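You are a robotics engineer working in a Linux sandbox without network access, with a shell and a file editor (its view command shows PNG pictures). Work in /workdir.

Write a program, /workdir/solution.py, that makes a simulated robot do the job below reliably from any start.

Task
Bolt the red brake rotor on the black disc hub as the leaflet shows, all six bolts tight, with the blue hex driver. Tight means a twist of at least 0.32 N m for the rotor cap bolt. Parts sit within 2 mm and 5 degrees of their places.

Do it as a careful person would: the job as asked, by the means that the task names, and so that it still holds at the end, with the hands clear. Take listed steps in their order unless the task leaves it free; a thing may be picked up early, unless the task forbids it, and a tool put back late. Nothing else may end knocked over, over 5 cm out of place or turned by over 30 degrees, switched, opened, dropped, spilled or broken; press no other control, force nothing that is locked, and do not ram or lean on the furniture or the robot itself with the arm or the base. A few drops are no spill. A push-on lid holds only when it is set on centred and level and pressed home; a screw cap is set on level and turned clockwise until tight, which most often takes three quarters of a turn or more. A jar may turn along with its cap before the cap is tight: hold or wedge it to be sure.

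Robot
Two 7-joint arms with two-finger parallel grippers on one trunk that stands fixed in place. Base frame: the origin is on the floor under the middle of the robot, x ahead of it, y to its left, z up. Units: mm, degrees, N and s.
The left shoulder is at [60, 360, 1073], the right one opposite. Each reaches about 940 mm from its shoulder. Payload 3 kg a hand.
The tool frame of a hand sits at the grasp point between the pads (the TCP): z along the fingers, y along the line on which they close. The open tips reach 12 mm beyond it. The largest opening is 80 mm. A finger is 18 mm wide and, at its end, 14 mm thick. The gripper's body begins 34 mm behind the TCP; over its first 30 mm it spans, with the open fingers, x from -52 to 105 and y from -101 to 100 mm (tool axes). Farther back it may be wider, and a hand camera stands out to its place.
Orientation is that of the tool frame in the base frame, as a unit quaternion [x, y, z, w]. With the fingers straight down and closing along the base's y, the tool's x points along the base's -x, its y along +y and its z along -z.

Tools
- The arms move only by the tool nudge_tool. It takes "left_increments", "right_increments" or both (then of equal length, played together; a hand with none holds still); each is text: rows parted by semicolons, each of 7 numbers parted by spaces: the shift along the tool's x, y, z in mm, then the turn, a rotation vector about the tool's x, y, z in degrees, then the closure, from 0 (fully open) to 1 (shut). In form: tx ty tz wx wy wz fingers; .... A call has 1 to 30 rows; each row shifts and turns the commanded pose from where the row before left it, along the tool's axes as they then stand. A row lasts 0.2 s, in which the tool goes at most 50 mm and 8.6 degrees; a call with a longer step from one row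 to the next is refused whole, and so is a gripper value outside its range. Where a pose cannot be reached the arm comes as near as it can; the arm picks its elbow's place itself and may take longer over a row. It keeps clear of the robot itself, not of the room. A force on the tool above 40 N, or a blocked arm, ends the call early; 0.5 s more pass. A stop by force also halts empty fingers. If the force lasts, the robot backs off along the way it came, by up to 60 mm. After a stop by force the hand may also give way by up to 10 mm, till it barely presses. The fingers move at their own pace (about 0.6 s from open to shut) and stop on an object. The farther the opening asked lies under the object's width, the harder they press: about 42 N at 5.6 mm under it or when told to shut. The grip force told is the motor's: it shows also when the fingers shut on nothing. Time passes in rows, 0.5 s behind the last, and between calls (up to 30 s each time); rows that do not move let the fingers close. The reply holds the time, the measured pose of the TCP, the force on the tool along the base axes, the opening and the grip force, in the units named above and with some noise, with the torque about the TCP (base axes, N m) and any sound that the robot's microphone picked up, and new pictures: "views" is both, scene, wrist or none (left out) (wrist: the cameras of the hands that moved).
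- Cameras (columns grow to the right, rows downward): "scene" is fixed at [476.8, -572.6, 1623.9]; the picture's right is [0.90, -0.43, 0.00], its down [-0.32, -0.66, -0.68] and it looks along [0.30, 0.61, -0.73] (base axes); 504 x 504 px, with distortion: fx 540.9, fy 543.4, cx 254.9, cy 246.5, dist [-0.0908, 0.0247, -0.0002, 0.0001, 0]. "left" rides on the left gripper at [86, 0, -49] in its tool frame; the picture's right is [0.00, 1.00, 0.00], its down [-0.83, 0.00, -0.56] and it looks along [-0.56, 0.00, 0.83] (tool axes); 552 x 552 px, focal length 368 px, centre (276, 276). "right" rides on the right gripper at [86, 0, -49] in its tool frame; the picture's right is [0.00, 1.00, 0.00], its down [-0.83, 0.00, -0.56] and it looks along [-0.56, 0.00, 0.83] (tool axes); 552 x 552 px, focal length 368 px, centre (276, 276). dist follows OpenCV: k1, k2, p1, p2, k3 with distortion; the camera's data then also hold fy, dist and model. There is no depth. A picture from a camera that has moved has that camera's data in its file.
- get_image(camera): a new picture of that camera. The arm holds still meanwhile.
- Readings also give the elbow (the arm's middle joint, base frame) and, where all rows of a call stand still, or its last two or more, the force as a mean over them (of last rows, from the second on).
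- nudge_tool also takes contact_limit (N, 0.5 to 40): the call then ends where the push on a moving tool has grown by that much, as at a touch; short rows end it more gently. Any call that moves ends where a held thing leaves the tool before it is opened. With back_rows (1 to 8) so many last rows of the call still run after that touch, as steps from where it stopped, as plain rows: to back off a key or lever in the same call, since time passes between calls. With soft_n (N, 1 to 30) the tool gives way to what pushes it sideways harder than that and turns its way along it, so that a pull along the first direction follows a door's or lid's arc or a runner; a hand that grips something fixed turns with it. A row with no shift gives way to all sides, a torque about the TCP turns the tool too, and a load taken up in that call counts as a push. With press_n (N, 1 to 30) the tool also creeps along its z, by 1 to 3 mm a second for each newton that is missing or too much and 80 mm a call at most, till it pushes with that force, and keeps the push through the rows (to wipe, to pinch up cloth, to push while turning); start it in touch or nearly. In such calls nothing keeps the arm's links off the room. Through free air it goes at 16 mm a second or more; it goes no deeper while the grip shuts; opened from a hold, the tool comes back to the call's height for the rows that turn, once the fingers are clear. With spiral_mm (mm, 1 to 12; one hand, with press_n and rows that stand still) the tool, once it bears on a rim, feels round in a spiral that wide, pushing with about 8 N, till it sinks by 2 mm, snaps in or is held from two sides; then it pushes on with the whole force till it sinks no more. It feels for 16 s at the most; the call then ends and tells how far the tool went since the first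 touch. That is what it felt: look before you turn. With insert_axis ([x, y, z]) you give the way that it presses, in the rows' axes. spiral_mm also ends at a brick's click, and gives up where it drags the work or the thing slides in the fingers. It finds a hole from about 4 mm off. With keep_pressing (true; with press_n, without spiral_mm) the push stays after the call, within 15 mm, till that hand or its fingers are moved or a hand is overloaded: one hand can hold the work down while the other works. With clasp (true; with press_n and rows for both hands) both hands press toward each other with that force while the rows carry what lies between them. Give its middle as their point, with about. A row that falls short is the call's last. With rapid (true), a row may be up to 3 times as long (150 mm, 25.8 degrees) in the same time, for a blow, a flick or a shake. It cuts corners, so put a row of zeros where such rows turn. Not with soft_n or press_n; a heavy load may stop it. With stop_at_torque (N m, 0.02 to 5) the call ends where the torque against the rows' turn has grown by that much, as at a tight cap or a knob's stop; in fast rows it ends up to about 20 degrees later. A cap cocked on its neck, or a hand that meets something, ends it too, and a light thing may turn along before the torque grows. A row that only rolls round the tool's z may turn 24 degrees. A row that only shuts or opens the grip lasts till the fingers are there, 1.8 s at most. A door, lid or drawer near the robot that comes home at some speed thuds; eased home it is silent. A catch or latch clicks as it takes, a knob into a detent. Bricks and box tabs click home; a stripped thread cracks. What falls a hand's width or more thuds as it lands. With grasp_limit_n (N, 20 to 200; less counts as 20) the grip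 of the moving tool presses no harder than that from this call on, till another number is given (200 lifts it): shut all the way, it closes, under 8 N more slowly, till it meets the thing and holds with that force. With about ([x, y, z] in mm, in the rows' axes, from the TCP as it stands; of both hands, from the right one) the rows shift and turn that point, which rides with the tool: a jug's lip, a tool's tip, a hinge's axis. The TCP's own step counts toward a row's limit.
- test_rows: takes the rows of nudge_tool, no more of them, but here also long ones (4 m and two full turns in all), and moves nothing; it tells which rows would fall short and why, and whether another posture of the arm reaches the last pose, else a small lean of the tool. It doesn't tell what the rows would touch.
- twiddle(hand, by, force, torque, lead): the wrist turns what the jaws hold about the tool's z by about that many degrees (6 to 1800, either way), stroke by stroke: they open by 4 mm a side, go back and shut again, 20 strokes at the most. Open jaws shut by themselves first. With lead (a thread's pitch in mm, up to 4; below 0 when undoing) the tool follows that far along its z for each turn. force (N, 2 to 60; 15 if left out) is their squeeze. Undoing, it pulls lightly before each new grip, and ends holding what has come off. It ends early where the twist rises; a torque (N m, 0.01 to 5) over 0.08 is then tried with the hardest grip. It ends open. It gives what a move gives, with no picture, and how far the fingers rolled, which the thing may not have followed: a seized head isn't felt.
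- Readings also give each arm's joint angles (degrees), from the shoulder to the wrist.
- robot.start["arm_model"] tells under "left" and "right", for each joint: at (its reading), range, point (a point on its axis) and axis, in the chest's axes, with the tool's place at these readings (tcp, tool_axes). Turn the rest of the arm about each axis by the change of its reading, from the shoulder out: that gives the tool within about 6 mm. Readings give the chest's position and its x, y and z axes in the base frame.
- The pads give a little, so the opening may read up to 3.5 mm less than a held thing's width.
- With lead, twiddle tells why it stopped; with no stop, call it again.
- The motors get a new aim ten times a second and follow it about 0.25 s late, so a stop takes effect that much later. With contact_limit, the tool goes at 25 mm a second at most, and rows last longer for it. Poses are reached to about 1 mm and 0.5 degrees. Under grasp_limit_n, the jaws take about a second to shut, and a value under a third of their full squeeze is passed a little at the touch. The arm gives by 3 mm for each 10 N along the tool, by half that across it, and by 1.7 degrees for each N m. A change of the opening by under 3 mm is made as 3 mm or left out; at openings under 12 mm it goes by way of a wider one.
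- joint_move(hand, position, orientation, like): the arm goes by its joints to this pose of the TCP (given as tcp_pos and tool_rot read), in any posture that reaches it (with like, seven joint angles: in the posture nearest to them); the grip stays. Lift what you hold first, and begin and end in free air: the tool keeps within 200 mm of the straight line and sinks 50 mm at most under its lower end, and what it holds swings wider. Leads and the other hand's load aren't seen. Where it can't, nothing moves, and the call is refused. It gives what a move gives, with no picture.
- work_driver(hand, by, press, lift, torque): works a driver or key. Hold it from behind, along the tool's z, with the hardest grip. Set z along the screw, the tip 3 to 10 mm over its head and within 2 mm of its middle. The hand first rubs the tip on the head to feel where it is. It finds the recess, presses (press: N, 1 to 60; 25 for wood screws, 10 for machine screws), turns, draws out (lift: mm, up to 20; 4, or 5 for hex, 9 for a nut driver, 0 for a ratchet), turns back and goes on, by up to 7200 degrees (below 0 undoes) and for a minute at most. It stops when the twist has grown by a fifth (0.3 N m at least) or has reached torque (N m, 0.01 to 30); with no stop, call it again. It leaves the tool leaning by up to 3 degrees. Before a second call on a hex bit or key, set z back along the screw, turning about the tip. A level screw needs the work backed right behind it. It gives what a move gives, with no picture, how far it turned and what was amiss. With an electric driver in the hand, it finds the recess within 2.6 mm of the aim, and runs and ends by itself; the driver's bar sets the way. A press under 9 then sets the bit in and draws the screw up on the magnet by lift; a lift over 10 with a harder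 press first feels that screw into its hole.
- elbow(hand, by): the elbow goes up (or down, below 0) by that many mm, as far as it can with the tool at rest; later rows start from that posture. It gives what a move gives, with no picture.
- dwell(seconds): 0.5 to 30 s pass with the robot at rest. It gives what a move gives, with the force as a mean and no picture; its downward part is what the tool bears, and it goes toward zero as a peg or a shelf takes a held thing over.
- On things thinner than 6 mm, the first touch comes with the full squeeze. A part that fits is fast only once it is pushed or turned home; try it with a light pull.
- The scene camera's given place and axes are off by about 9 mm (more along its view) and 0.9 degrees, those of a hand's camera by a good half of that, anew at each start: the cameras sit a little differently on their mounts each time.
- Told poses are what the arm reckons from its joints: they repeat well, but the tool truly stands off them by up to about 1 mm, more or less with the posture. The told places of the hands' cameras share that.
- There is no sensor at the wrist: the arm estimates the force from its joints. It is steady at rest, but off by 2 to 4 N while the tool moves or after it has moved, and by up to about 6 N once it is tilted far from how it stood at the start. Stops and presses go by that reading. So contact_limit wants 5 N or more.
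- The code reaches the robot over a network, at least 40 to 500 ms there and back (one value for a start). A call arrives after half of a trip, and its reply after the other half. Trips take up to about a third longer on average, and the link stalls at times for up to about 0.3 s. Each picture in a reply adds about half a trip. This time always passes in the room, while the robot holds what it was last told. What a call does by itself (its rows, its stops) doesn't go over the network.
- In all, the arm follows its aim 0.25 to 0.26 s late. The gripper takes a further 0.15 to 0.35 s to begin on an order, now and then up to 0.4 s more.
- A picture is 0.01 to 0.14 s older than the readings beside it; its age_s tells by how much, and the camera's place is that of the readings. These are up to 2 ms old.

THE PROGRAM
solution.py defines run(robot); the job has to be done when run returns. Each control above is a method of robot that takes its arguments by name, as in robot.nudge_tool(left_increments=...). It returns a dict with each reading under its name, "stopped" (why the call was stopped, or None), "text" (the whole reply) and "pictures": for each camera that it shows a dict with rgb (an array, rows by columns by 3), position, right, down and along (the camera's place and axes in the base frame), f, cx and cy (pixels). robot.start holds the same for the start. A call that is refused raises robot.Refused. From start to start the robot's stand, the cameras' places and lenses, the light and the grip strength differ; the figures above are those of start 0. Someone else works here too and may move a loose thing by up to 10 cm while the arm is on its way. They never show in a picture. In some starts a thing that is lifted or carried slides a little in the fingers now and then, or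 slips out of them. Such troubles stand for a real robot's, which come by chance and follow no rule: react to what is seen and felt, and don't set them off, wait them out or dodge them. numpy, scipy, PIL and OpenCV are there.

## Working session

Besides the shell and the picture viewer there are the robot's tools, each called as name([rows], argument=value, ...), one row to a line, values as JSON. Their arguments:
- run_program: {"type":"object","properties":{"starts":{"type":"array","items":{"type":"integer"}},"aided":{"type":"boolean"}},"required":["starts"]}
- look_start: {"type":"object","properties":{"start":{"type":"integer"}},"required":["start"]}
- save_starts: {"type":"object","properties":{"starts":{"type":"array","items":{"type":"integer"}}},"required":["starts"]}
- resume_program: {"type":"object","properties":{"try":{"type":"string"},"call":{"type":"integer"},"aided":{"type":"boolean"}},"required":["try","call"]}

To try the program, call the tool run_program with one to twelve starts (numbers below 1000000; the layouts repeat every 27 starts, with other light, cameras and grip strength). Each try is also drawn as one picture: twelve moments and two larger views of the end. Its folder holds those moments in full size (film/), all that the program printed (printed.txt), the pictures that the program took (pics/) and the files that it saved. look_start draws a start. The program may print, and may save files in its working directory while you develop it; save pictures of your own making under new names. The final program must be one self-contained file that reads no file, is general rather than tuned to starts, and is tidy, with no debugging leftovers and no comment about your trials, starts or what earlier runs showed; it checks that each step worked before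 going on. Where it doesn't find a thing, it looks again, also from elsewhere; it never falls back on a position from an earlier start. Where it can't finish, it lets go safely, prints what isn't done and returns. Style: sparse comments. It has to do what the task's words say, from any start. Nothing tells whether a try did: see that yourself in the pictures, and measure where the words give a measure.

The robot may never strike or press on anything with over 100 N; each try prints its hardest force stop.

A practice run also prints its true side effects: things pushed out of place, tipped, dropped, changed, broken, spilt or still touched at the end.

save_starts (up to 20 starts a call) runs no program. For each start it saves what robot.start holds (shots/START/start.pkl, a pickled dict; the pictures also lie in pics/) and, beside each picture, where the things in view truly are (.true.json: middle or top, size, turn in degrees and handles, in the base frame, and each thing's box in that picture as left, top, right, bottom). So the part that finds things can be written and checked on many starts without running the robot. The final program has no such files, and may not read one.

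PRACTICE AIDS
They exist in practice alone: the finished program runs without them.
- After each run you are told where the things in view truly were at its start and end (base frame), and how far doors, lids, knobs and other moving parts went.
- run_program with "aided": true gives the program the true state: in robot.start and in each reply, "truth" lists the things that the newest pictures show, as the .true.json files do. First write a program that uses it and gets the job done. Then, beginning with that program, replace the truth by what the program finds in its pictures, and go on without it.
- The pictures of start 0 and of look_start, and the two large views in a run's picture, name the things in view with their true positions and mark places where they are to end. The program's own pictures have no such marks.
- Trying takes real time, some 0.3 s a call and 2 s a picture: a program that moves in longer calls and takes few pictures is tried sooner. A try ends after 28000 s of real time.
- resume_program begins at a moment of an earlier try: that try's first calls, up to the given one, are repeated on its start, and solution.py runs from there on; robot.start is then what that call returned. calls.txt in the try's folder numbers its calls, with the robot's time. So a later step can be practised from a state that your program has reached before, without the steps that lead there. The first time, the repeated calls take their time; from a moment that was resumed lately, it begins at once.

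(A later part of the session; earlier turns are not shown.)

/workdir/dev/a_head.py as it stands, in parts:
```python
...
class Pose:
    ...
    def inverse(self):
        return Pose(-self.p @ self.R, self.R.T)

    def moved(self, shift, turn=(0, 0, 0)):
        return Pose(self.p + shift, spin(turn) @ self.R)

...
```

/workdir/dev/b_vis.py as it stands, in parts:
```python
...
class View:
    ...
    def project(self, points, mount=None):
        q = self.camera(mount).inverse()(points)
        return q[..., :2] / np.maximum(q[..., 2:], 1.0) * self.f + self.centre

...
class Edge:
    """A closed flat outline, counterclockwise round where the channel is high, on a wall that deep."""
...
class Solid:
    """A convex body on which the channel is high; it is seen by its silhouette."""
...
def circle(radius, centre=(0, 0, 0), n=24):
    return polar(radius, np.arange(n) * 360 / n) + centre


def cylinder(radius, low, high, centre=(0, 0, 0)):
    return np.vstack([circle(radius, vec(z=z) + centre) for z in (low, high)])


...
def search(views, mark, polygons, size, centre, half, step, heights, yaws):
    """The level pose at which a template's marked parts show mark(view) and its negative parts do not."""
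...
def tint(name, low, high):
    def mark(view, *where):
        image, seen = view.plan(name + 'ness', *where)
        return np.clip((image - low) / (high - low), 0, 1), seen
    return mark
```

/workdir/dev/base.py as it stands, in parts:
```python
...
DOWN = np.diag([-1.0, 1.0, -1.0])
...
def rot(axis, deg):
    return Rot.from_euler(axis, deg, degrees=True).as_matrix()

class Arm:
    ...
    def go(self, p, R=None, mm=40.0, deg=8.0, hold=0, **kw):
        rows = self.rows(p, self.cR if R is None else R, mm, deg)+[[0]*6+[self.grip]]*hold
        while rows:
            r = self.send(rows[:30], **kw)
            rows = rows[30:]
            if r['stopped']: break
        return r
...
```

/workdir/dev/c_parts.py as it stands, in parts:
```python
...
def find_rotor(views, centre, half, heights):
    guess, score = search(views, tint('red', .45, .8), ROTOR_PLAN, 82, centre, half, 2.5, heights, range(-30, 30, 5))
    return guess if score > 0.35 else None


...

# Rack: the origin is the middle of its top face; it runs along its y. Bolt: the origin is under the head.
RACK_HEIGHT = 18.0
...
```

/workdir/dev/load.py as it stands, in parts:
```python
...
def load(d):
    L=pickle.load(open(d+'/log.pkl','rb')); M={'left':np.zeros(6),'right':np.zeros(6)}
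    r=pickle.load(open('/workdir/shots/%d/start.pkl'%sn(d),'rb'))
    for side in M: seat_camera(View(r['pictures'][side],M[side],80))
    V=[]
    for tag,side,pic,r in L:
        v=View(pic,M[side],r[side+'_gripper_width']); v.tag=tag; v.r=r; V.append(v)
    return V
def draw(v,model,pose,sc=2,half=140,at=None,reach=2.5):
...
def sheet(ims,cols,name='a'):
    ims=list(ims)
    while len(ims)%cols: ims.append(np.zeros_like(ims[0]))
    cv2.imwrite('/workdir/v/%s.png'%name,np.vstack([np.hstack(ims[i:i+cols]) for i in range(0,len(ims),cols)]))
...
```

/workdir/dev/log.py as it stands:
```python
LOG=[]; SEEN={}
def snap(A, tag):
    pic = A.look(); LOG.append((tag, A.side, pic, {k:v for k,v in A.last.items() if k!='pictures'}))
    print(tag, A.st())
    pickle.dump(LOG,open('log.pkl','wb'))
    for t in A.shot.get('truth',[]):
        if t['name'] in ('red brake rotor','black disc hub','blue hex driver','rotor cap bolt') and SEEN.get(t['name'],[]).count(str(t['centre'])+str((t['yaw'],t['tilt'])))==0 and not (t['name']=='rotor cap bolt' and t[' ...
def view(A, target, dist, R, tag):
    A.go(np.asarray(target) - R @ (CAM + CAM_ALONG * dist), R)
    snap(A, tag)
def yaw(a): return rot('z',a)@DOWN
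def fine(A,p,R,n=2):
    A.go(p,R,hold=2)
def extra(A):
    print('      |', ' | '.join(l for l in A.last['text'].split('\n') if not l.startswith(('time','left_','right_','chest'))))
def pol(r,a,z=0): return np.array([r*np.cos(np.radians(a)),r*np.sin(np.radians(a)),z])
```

View /workdir/v/a.png

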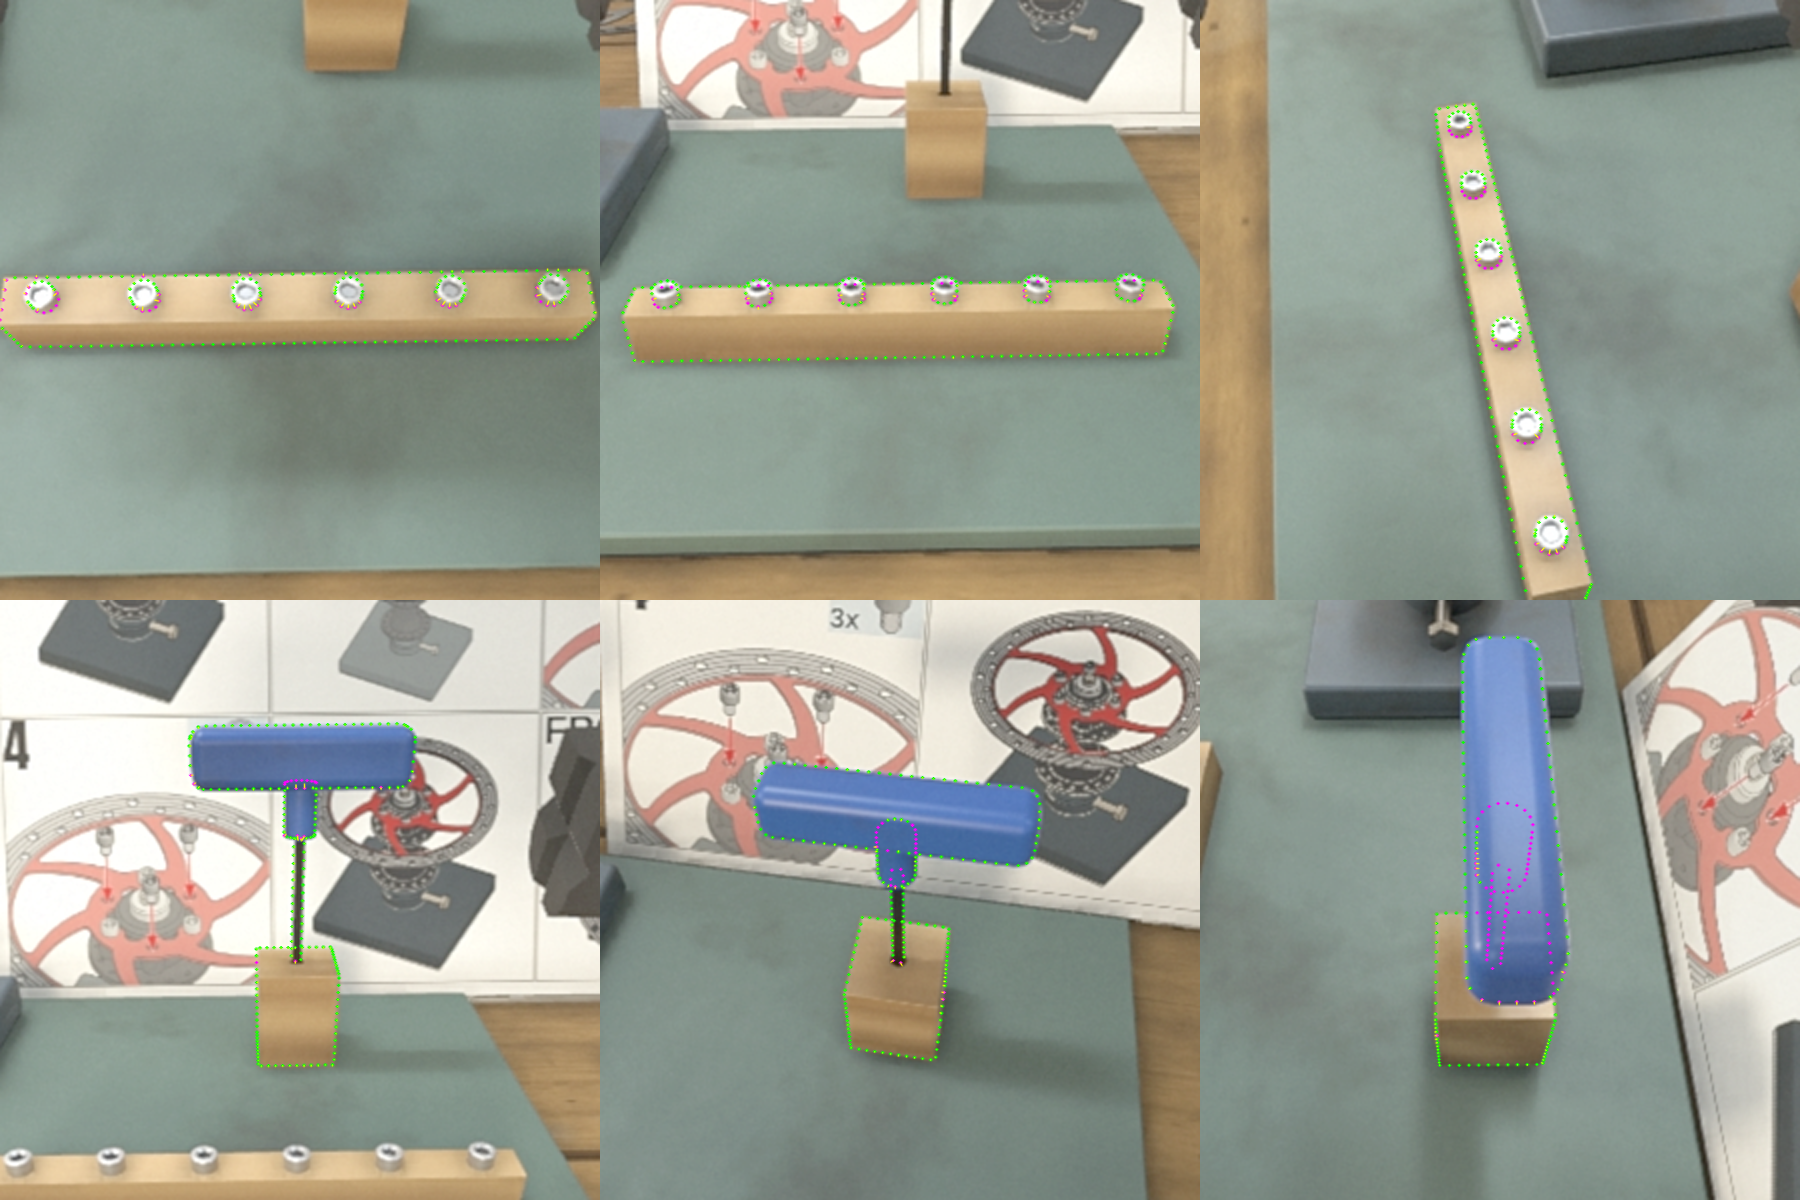

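```bash
cd /workdir; cat dev/e7.py; echo ------; cat dev/e8.py; echo -----; cut -c1-230 runs/013_start1/printed.txt | head -60
```

```text
def run(robot):
    L, R = Arm(robot, 'left'), Arm(robot, 'right')
    h=np.array([683.2,-2.2,942+116.])
    def roll(deg,step=24,dz=0,hold=0,**kw):
        n=int(np.ceil(abs(deg)/step)); return R.send([[0,0,dz/n,0,0,deg/n,1]]*n+[[0,0,0,0,0,0,1]]*hold,**kw)
    def pr(t): print(t,R.st(),R.last['right_joint angles'][6])
    R.go(h+[0,0,4],yaw(40)); roll(-175); pr('back'); extra(R)
    R.go(h+[0,0,4],yaw(215),hold=2); snap(R,'start')
    for k in range(3):
        R.go(R.cp*[1,1,0]+[0,0,h[2]-8],mm=1.5,contact_limit=5); pr('touch')
        for i in range(3):
            roll(20,10,press_n=6); pr(' press')
        roll(120,24,press_n=6); pr(' fast')
        roll(120,24); pr(' fast')
        snap(R,'end')
        R.go(h+[0,0,3],hold=1); pr('up')
        roll(-300); R.go(h+[0,0,3],yaw(215)); pr('back')
------
def run(robot):
    L, R = Arm(robot, 'left'), Arm(robot, 'right')
    def roll(deg,step=24,dz=0,pre=[],hold=0,**kw):
        n=int(np.ceil(abs(deg)/step)); return R.send(pre+[[0,0,dz/n,0,0,deg/n,1]]*n+[[0,0,0,0,0,0,1]]*hold,**kw)
    def pr(t): print(t,R.st(),R.last['right_joint angles'][6])
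    Z=[0,0,0,0,0,0,1]
    for k in range(7):
        r=roll(300,20,pre=[Z]*3,press_n=6,stop_at_torque=0.3); pr('fwd')
        if r['stopped']: break
        roll(-300,pre=[[0,0,-7,0,0,0,1],Z]); pr('back')
    extra(R); snap(R,'stop')
    R.still(3); pr('still')
    for i in range(14):
        roll(3,3,hold=3); pr('step'); extra(R) if 'sound' in R.last['text'] else 0
        if i%2: snap(R,'s')
-----
back t90.8 p[ 683.3   -2.1 1061.9] e[ 0.1  0.1 -0.1] rv[   0.15    0.15 -145.56] f[1.2 0.1 0.1] tq[0.18, 0.12, -0.01] w17.0 g34.4  -176.1
      | right joints allow a turn about the tool's z of: [310.0, -40.0]
start t92.2 p[ 683.7   -2.2 1062.5] e[0.5 0.  0.5] rv[   0.15    0.3  -144.98] f[ 1.3 -0.1 -0.4] tq[0.12, 0.15, -0.04] w17.0 g35.2 
     red brake rotor [685.0, 20.0, 931.0] -90.0 0 [930.0, 932.0]
     rotor cap bolt [684.0, -2.0, 936.0] -94.0 0 [929.0, 942.0]
     blue hex driver [683.0, -2.0, 1008.0] 35.0 0 [946.0, 1070.0]
     black disc hub [685.0, 20.0, 877.0] -90.0 0 [809.0, 945.0]
touch t94.7 p[ 683.6   -2.2 1057. ] e[0. 0. 0.] rv[   0.15    0.3  -144.98] f[1.9 0.2 0.8] tq[0.11, 0.09, 0.1] w17.0 g35.5 stopped in row 7 (right hand): the force on the tool changed by as much as was asked; the  -176.6
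 press t95.8 p[ 683.1   -2.2 1057. ] e[0. 0. 0.] rv[   0.67   -0.   -165.05] f[ 2.6 -1.2  4.1] tq[0.1, -0.06, -0.02] w17.0 g35.2  -157.2
 press t96.9 p[ 683.3   -2.  1055.1] e[0. 0. 0.] rv[ -0.53   0.   174.96] f[ 1.3 -1.1  4.8] tq[-0.09, 0.08, 0.0] w17.0 g35.1  -138.0
 press t98.1 p[ 683.6   -2.5 1055.1] e[0. 0. 0.] rv[ -0.16  -0.16 154.59] f[ 0.6 -2.2  5.6] tq[-0.17, -0.01, 0.0] w17.0 g34.5  -118.8
 fast t100.3 p[ 683.4   -2.4 1054.9] e[0. 0. 0.] rv[ 0.    0.23 34.8 ] f[ 0.6 -3.7  5.1] tq[0.04, 0.18, -0.08] w17.0 g35.5  -4.0
 fast t102.0 p[ 683.    -2.  1054.6] e[-0.4  0.4 -0.3] rv[  0.13   0.13 -85.06] f[ 0.3 -0.1  4.6] tq[0.02, -0.04, 0.0] w17.0 g34.9  110.9
end t102.0 p[ 683.    -2.  1054.6] e[-0.4  0.4 -0.3] rv[  0.13   0.13 -85.06] f[ 0.3 -0.1  4.6] tq[0.02, -0.04, 0.0] w17.0 g34.9 
     rotor cap bolt [684.0, -2.0, 935.0] 6.0 0 [929.0, 942.0]
     blue hex driver [684.0, -2.0, 1000.0] 95.0 0 [938.0, 1063.0]
up t103.5 p[ 683.1   -2.1 1058.6] e[-0.1  0.1 -2.4] rv[  0.     0.13 -84.81] f[ 0.8 -0.2 -0.7] tq[0.14, -0.03, -0.13] w17.0 g34.8  110.7
back t108.0 p[ 683.    -2.4 1058.2] e[-0.2 -0.2 -2.8] rv[   0.46    0.15 -144.61] f[ 1.3  2.1 -0.1] tq[-0.15, 0.13, -0.19] w17.0 g35.3  -176.5
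touch t110.0 p[ 683.1   -1.9 1054.4] e[0. 0. 0.] rv[   0.46    0.15 -144.61] f[1.3 1.7 0.2] tq[-0.11, 0.08, 0.11] w17.0 g34.8 stopped in row 7 (right hand): the force on the tool changed by as much as was asked; the  -176.4
 press t111.2 p[ 683.1   -1.9 1054.4] e[0. 0. 0.] rv[   0.66   -0.   -164.48] f[-0.5  0.3  5.9] tq[0.04, 0.03, 0.07] w17.0 g35.5  -157.5
 press t112.3 p[ 682.9   -1.6 1054.3] e[0. 0. 0.] rv[ -0.88   0.18 175.18] f[ 0.9 -1.3  5.6] tq[-0.05, 0.03, -0.02] w17.0 g35.3  -137.9
 press t113.5 p[ 682.8   -1.6 1054.3] e[0. 0. 0.] rv[ -0.95   0.16 155.18] f[ 0.  -1.4  5.2] tq[-0.09, 0.01, 0.06] w17.0 g34.8  -118.8
 fast t115.8 p[ 683.    -1.7 1054.1] e[0. 0. 0.] rv[-0.35  0.   35.17] f[-0.3 -2.   4.3] tq[-0.21, 0.09, -0.16] w17.0 g34.7  -4.0
 fast t117.5 p[ 682.7   -1.8 1053.9] e[-0.3 -0.1 -0.2] rv[  0.25  -0.25 -84.73] f[ 0.3 -0.4  5.2] tq[0.0, 0.05, 0.01] w17.0 g34.8  111.0
end t117.5 p[ 682.7   -1.8 1053.9] e[-0.3 -0.1 -0.2] rv[  0.25  -0.25 -84.73] f[ 0.3 -0.4  5.2] tq[0.0, 0.05, 0.01] w17.0 g34.8 
     rotor cap bolt [684.0, -2.0, 934.0] 70.0 0 [928.0, 941.0]
     blue hex driver [683.0, -2.0, 1000.0] 95.0 0 [938.0, 1062.0]
up t119.0 p[ 683.3   -2.8 1057.9] e[ 0.1 -0.6 -3.1] rv[  0.13  -0.13 -84.57] f[ 0.5  0.6 -1.2] tq[-0.02, 0.06, -0.23] w17.0 g35.1  110.8
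back t123.6 p[ 683.4   -2.3 1058. ] e[ 0.2 -0.1 -3. ] rv[   0.3     0.76 -144.83] f[ 0.   0.3 -0.1] tq[0.05, -0.05, -0.05] w17.0 g35.2  -176.5
touch t125.8 p[ 683.2   -2.6 1054. ] e[0. 0. 0.] rv[   0.3     0.76 -144.83] f[ 0.3 -0.1  0.6] tq[0.13, 0.0, 0.06] w17.0 g35.0 stopped in row 7 (right hand): the force on the tool changed by as much as was asked; the  -176.4
 press t126.9 p[ 683.1   -2.6 1053.9] e[0. 0. 0.] rv[   0.5     0.67 -164.82] f[-0.5 -0.1  3.6] tq[0.05, 0.03, 0.22] w17.0 g35.4  -157.3
 press t128.0 p[ 683.    -2.4 1053.9] e[0. 0. 0.] rv[ -0.7   -0.53 175.07] f[ 1.1 -2.5  4. ] tq[0.0, 0.13, 0.06] w17.0 g34.3  -138.0
 press t129.2 p[ 683.4   -2.8 1053.8] e[0. 0. 0.] rv[ -0.16  -0.64 155.18] f[ 0.5 -0.9  6.4] tq[-0.11, 0.1, 0.03] w17.0 g34.9  -119.2
 fast t131.4 p[ 683.4   -2.9 1053.5] e[0. 0. 0.] rv[ 0.35 -0.12 35.17] f[-0.2 -1.7  5.5] tq[-0.27, 0.02, 0.07] w17.0 g34.7  -4.3
 fast t133.1 p[ 683.3   -2.6 1053.3] e[-0.1  0.3 -0.2] rv[  0.25   0.25 -84.73] f[ 1.  -0.6  5. ] tq[-0.17, 0.24, -0.05] w17.0 g35.0  110.7
end t133.1 p[ 683.3   -2.6 1053.3] e[-0.1  0.3 -0.2] rv[  0.25   0.25 -84.73] f[ 1.  -0.6  5. ] tq[-0.17, 0.24, -0.05] w17.0 g35.0 
     rotor cap bolt [684.0, -2.0, 934.0] 132.0 0 [927.0, 940.0]
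     blue hex driver [684.0, -3.0, 999.0] 95.0 1 [937.0, 1062.0]
up t134.6 p[ 682.6   -1.9 1057. ] e[-0.6  0.3 -4. ] rv[  0.5    0.25 -84.73] f[ 1.3  1.  -0.4] tq[0.02, -0.03, -0.2] w17.0 g34.9  110.7
back t139.1 p[ 683.3   -1.6 1057.9] e[ 0.1  0.6 -3.1] rv[  -0.      0.61 -144.98] f[-0.4 -0.2 -1.3] tq[0.02, -0.03, 0.15] w17.0 g35.3  -176.2
```

```bash
cd /workdir; cat > dev/e10.py <<'EOF'
def run(robot):
    L, R = Arm(robot, 'left'), Arm(robot, 'right')
    print(robot.start['arm_model']['right'])
    # right hand points to +y, left camera looks at its underside
    R.grip=1-16/80
    Rr=rot('x',80)@DOWN
    R.go([520,-130,1200],Rr,hold=2); snap(R,'right')
    Rl=rot('z',-90)@rot('y',-46)@DOWN
    L.go(L.cp+[0,60,0],Rl)
    view(L, R.cp, 330, Rl, 'under')
    R.go([520,-130,1200],rot('z',0)@DOWN,hold=2); snap(R,'right')
    snap(L,'side')
    R.go([520,-130,1200],rot('z',90)@DOWN,hold=2); snap(R,'right')
    snap(L,'back')
EOF
cat dev/base.py dev/log.py dev/e10.py > solution.py
```

```text
(no output)
```

run_program(starts=[1], aided=true)

```text
start 1: the program ran to its end; ended at 17 s after 11 calls; force stops 0; side effects: none; picture: runs/016_start1/film.png
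truly, at the start (base frame, mm): red brake rotor middle [660.0, 190.0, 838.0], turned -70.0 degrees; rotor cap bolt middle [590.0, -80.0, 825.0], turned -90.0 degrees; rotor cap bolt middle [590.0, -136.0, 825.0], turned -90.0 degrees; rotor cap bolt middle [590.0, -164.0, 825.0], turned -90.0 degrees; rotor cap bolt middle [590.0, -192.0, 825.0], turned -90.0 degrees; rotor cap bolt middle [590.0, -220.0, 825.0], turned -90.0 degrees; blue hex driver middle [700.0, -170.0, 871.0], turned -90.0 degrees; rotor leaflet middle [860.0, -230.0, 933.0], turned -90.0 degrees; black disc hub middle [685.0, 20.0, 877.0], turned -90.0 degrees; rotor job board middle [640.0, 20.0, 824.0], turned -90.0 degrees; green star driver middle [630.0, 479.0, 806.0], turned -90.0 degrees
truly, at the end (base frame, mm): red brake rotor middle [660.0, 190.0, 838.0], turned -70.0 degrees; rotor cap bolt middle [590.0, -80.0, 825.0], turned -90.0 degrees; rotor cap bolt middle [590.0, -108.0, 825.0], turned -90.0 degrees; rotor cap bolt middle [590.0, -136.0, 825.0], turned -90.0 degrees; rotor cap bolt middle [590.0, -164.0, 825.0], turned -90.0 degrees; rotor cap bolt middle [590.0, -192.0, 825.0], turned -90.0 degrees; rotor cap bolt middle [590.0, -220.0, 825.0], turned -90.0 degrees; blue hex driver middle [700.0, -170.0, 871.0], turned -90.0 degrees; black disc hub middle [685.0, 20.0, 877.0], turned -90.0 degrees; rotor job board middle [640.0, 20.0, 824.0], turned -90.0 degrees
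{'at': [-2.64, -5.16, 0.48, 118.56, 0.07, 66.67, -2.2], 'range': [[-164.0, 164.0], [-99.0, 99.0], [-164.0, 164.0], [6.0, 174.0], [-164.0, 164.0], [-33.0, 179.0], [-209.0, 119.0]], 'point': [[60.0, -360.0, 0.0], [60.0, -360.0, 0.0], [31.6, -358.7, 314.7], [113.7, -361.8, 322.1], [498.6, -376.4, 245.3], [498.6, -376.4, 245.3], [586.4, -379.7, 138.2]], 'axis': [[0.0, 0.0, 1.0], [0.0461, 0.9989, 0.0], [-0.0899, 0.0041, 0.9959], [0.0377, 0.9993, -0.0008], [0.9171, -0.0349, -0.3972], [0.0382, 0.9993, 0.0003], [-0.0012, 0.0004, -1.0]], 'slides': [False, False, False, False, False, False, False], 'tcp': [586.3, -379.7, 38.2], 'tool_axes': [[-1.0, -0.0002, 0.0012], [-0.0002, 1.0, 0.0004], [-0.0012, 0.0004, -1.0]]}
right t3.2 p[ 520.3 -129.9 1199.9] e[ 0.3  0.1 -0.1] rv[80.1  -0.12  0.  ] f[-0.7 -2.6 -2.1] tq[0.5, -0.26, -0.5] w15.6 g0.0 
     red brake rotor [660.0, 190.0, 838.0] -70.0 0 [837.0, 839.0]
     blue hex driver [700.0, -170.0, 871.0] -90.0 0 [809.0, 933.0]
     black disc hub [685.0, 20.0, 877.0] -90.0 0 [809.0, 945.0]
under t8.7 p[ 520.3  100.1 1283.4] e[ 0.3  -0.04 -0.85] rv[-35.64 -35.77 -84.68] f[-0.4 -0.1 -2.7] tq[-0.03, -0.01, -0.1] w80.1 g0.0 
right t12.2 p[ 520.6 -130.1 1200.3] e[ 0.6 -0.1  0.3] rv[ 0.11 -0.23  0.  ] f[ 1.2 -0.5 -0.7] tq[0.12, 0.07, -0.04] w15.6 g0.0 
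side t8.7 p[ 520.3  100.1 1283.4] e[ 0.3  -0.04 -0.85] rv[-35.64 -35.77 -84.68] f[-0.4 -0.1 -2.7] tq[-0.03, -0.01, -0.1] w80.1 g0.0 
right t16.4 p[ 520.6 -130.  1200.2] e[ 0.6 -0.   0.2] rv[ 0.   -0.13 90.16] f[0.5 0.  0.8] tq[0.13, 0.01, 0.0] w15.6 g0.2 
back t8.7 p[ 520.3  100.1 1283.4] e[ 0.3  -0.04 -0.85] rv[-35.64 -35.77 -84.68] f[-0.4 -0.1 -2.7] tq[-0.03, -0.01, -0.1] w80.1 g0.0
```

```bash
cd /workdir; cat > dev/t12.py <<'EOF'
exec(open('/workdir/dev/load.py').read())
V=load('/workdir/runs/016_start1'); ims=[]
for l,r in ((1,0),(3,2),(5,4)):
    v=V[l]; T=V[r].tool; im=cv2.resize(v.rgb[:,:,::-1].astype(np.uint8),None,fx=1.6,fy=1.6,interpolation=cv2.INTER_CUBIC)
    for B,col in ((box((-25,25),(-102,102),(-75,-34)),(0,0,255)),(box((-52,105),(-25,25),(-75,-34)),(0,255,0))):
        uv=(v.project(T(B))*1.6).astype(int)
        for i in range(8):
            for j in (1,2,4):
                if i&j==0: cv2.line(im,tuple(uv[i].tolist()),tuple(uv[i|j].tolist()),col,1)
    ims.append(cv2.rotate(im,cv2.ROTATE_180)[100:800,120:780])
sheet(ims,3)
EOF
python3 dev/t12.py
```

```text
(no output)
```

View /workdir/v/a.png

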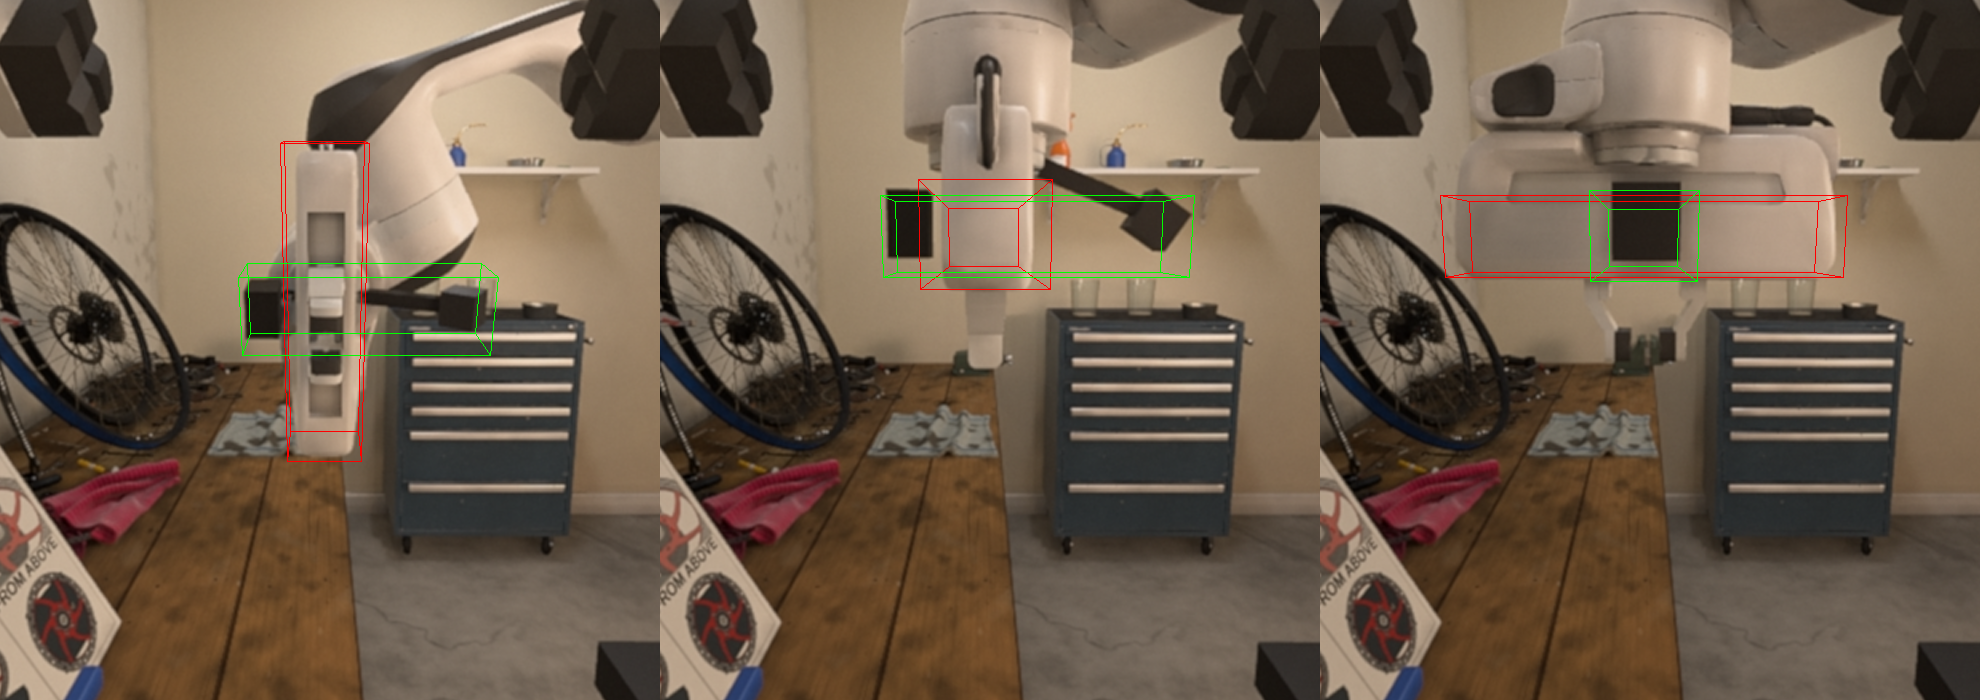

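```bash
cd /workdir; python3 - <<'EOF'
s=open('dev/c_parts.py').read()
s=s[:s.index('# Rack: the origin')]
s+='''def oblong(x, y):
    return np.array([[-x, -y, 0], [x, -y, 0], [x, y, 0], [-x, y, 0]], float)


# Rack: the origin is the middle of its top face; it runs along its y.
RACK_HEIGHT = 18.0
SLOTS = [vec(y=y) for y in range(70, -71, -28)]
RACK = [Solid(box((-7.1, 7.1), (-81.8, 81.8), (-RACK_HEIGHT, 0)), 'wood', 3)]

# Bolt: the origin is the middle of the head's top.
HEAD_HEIGHT, BOLT_LENGTH = 5.0, 13.0
HEAD = [Edge(circle(4.0, vec(z=-0.1)), 'steel', step=1.2)]


def find_rack(views, centre, half, heights):
    plan = [(oblong(32, 102), -1), (oblong(8, 82), 1)]
    middles = np.asarray(heights) - RACK_HEIGHT / 2
    guess, score = search(views, tint('wood', .1, .3), plan, 108, centre, half, 2.0, middles, range(-45, 46, 3))
    return guess.moved(UP * RACK_HEIGHT / 2) if score > 0.55 else None


# Driver: the origin is the middle of the handle, which runs along its x. Block: the origin is the mouth of its hole.
def rounded_box(x, y, z, r):
    ball = np.vstack([circle(r * np.cos(a), vec(z=r * np.sin(a)), 16) for a in np.radians(np.arange(-90, 91, 22.5))])
    return box((r - x, x - r), (r - y, y - r), (r - z, z - r))[:, None] + ball


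TIP = vec(z=-113.7)
HANDLE = [Solid(rounded_box(38.7, 8.25, 9.35, 4.5), 'blue', 3)]
SHAFT = [Solid(cylinder(2.0, TIP[2], -26), 'dark', 2)]
BLOCK_HEIGHT = 39.5
BLOCK = [Solid(box((-15.9, 15.9), (-15.9, 15.9), (-BLOCK_HEIGHT, 0)), 'wood', 3)]


def find_driver(views, centre, half, heights):
    plan = [(oblong(52, 26), -1), (oblong(40, 9), 1)]
    guess, score = search(views, tint('blue', .25, .55), plan, 60, centre, half, 2.0, heights, range(0, 180, 6))
    return guess if score > 0.45 else None
'''
open('dev/c_parts.py','w').write(s)
EOF
cat > dev/t13.py <<'EOF'
exec(open('/workdir/dev/load.py').read())
ims=[]
for r in ('009','010','011','012','014'):
    V=load('/workdir/runs/%s_start1'%r); print(r,[(i,v.tag,round(v.opening)) for i,v in enumerate(V)])
V=load('/workdir/runs/012_start1')
for v in V[:8]:
    if not 15<v.opening<19: continue
    g=v.tool@Pose([0,0,1.5],DOWN)
    ims.append(draw(v,HANDLE+SHAFT,g,1.5,200,at=g([0,0,-30]),reach=6))
sheet(ims[:3],3)
EOF
python3 dev/t13.py
```

```text
009 [(0, 'down', 76), (1, 'shut', 58), (2, 'lift', 58), (3, 'over', 58), (4, 'set', 58), (5, 'open', 63), (6, 'check', 63)]
010 [(0, 'down', 28), (1, 'shut', 17), (2, 'lift', 17), (3, 'over', 17), (4, 'set', 17), (5, 'open', 26), (6, 'check', 26)]
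011 [(0, 'over', 18), (1, 'down', 18), (2, 'shut', 14), (3, 'lift', 7), (4, 'over', 7), (5, 'touch', 7), (6, 'spiral', 7), (7, 'open', 14), (8, 'up', 14), (9, 'check', 14)]
012 [(0, 'over', 40), (1, 'down', 40), (2, 'shut', 17), (3, 'lift', 17), (4, 'over', 17), (5, 'drv', 17), (6, 'drv', 17), (7, 'drv', 17), (8, 'up', 17)]
014 [(0, 'stop', 17), (1, 's', 17), (2, 's', 17), (3, 's', 17), (4, 's', 18), (5, 's', 20), (6, 's', 23), (7, 's', 24)]
```

```bash
cd /workdir; cat > dev/t13.py <<'EOF'
exec(open('/workdir/dev/load.py').read())
ims=[]
V=load('/workdir/runs/012_start1')
for v in [V[3],V[4],V[5]]:
    g=v.tool@Pose([0,0,1.5],DOWN)
    h,q=fit(HANDLE,[v],g,(0,1,2)); print((v.tool.inverse()@h).p,q)
    ims.append(draw(v,HANDLE+SHAFT,h,1.2,276,reach=3))
V=load('/workdir/runs/010_start1')
for v in [V[2],V[3],V[6]]:
    g=find_rotor([v],v.tool.p,90,[v.tool.p[2]-2] if v.opening<20 else [932]); 
    h,q=fit(ROTOR,[v],g,FREE); print(g.p,g.yaw,h.p,h.yaw,h.tilt,(v.tool.inverse()@h).p,q)
    ims.append(draw(v,ROTOR,h,1.2,276,reach=3))
sheet(ims,3)
EOF
python3 dev/t13.py
```

```text
[0.55 0.04 2.61] 0.9705882352941176
[ 0.92 -0.05  2.44] 0.9411764705882353
[ 0.3  -0.16  2.75] 0.9411764705882353Traceback (most recent call last):
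  File "/workdir/dev/t13.py", line 11, in <module>
    h,q=fit(ROTOR,[v],g,FREE); print(g.p,g.yaw,h.p,h.yaw,h.tilt,(v.tool.inverse()@h).p,q)
        ~~~^^^^^^^^^^^^^^^^^^
  File "<string>", line 184, in fit
  File "<string>", line 129, in find_edges
AttributeError: 'NoneType' object has no attribute 'inverse'
```

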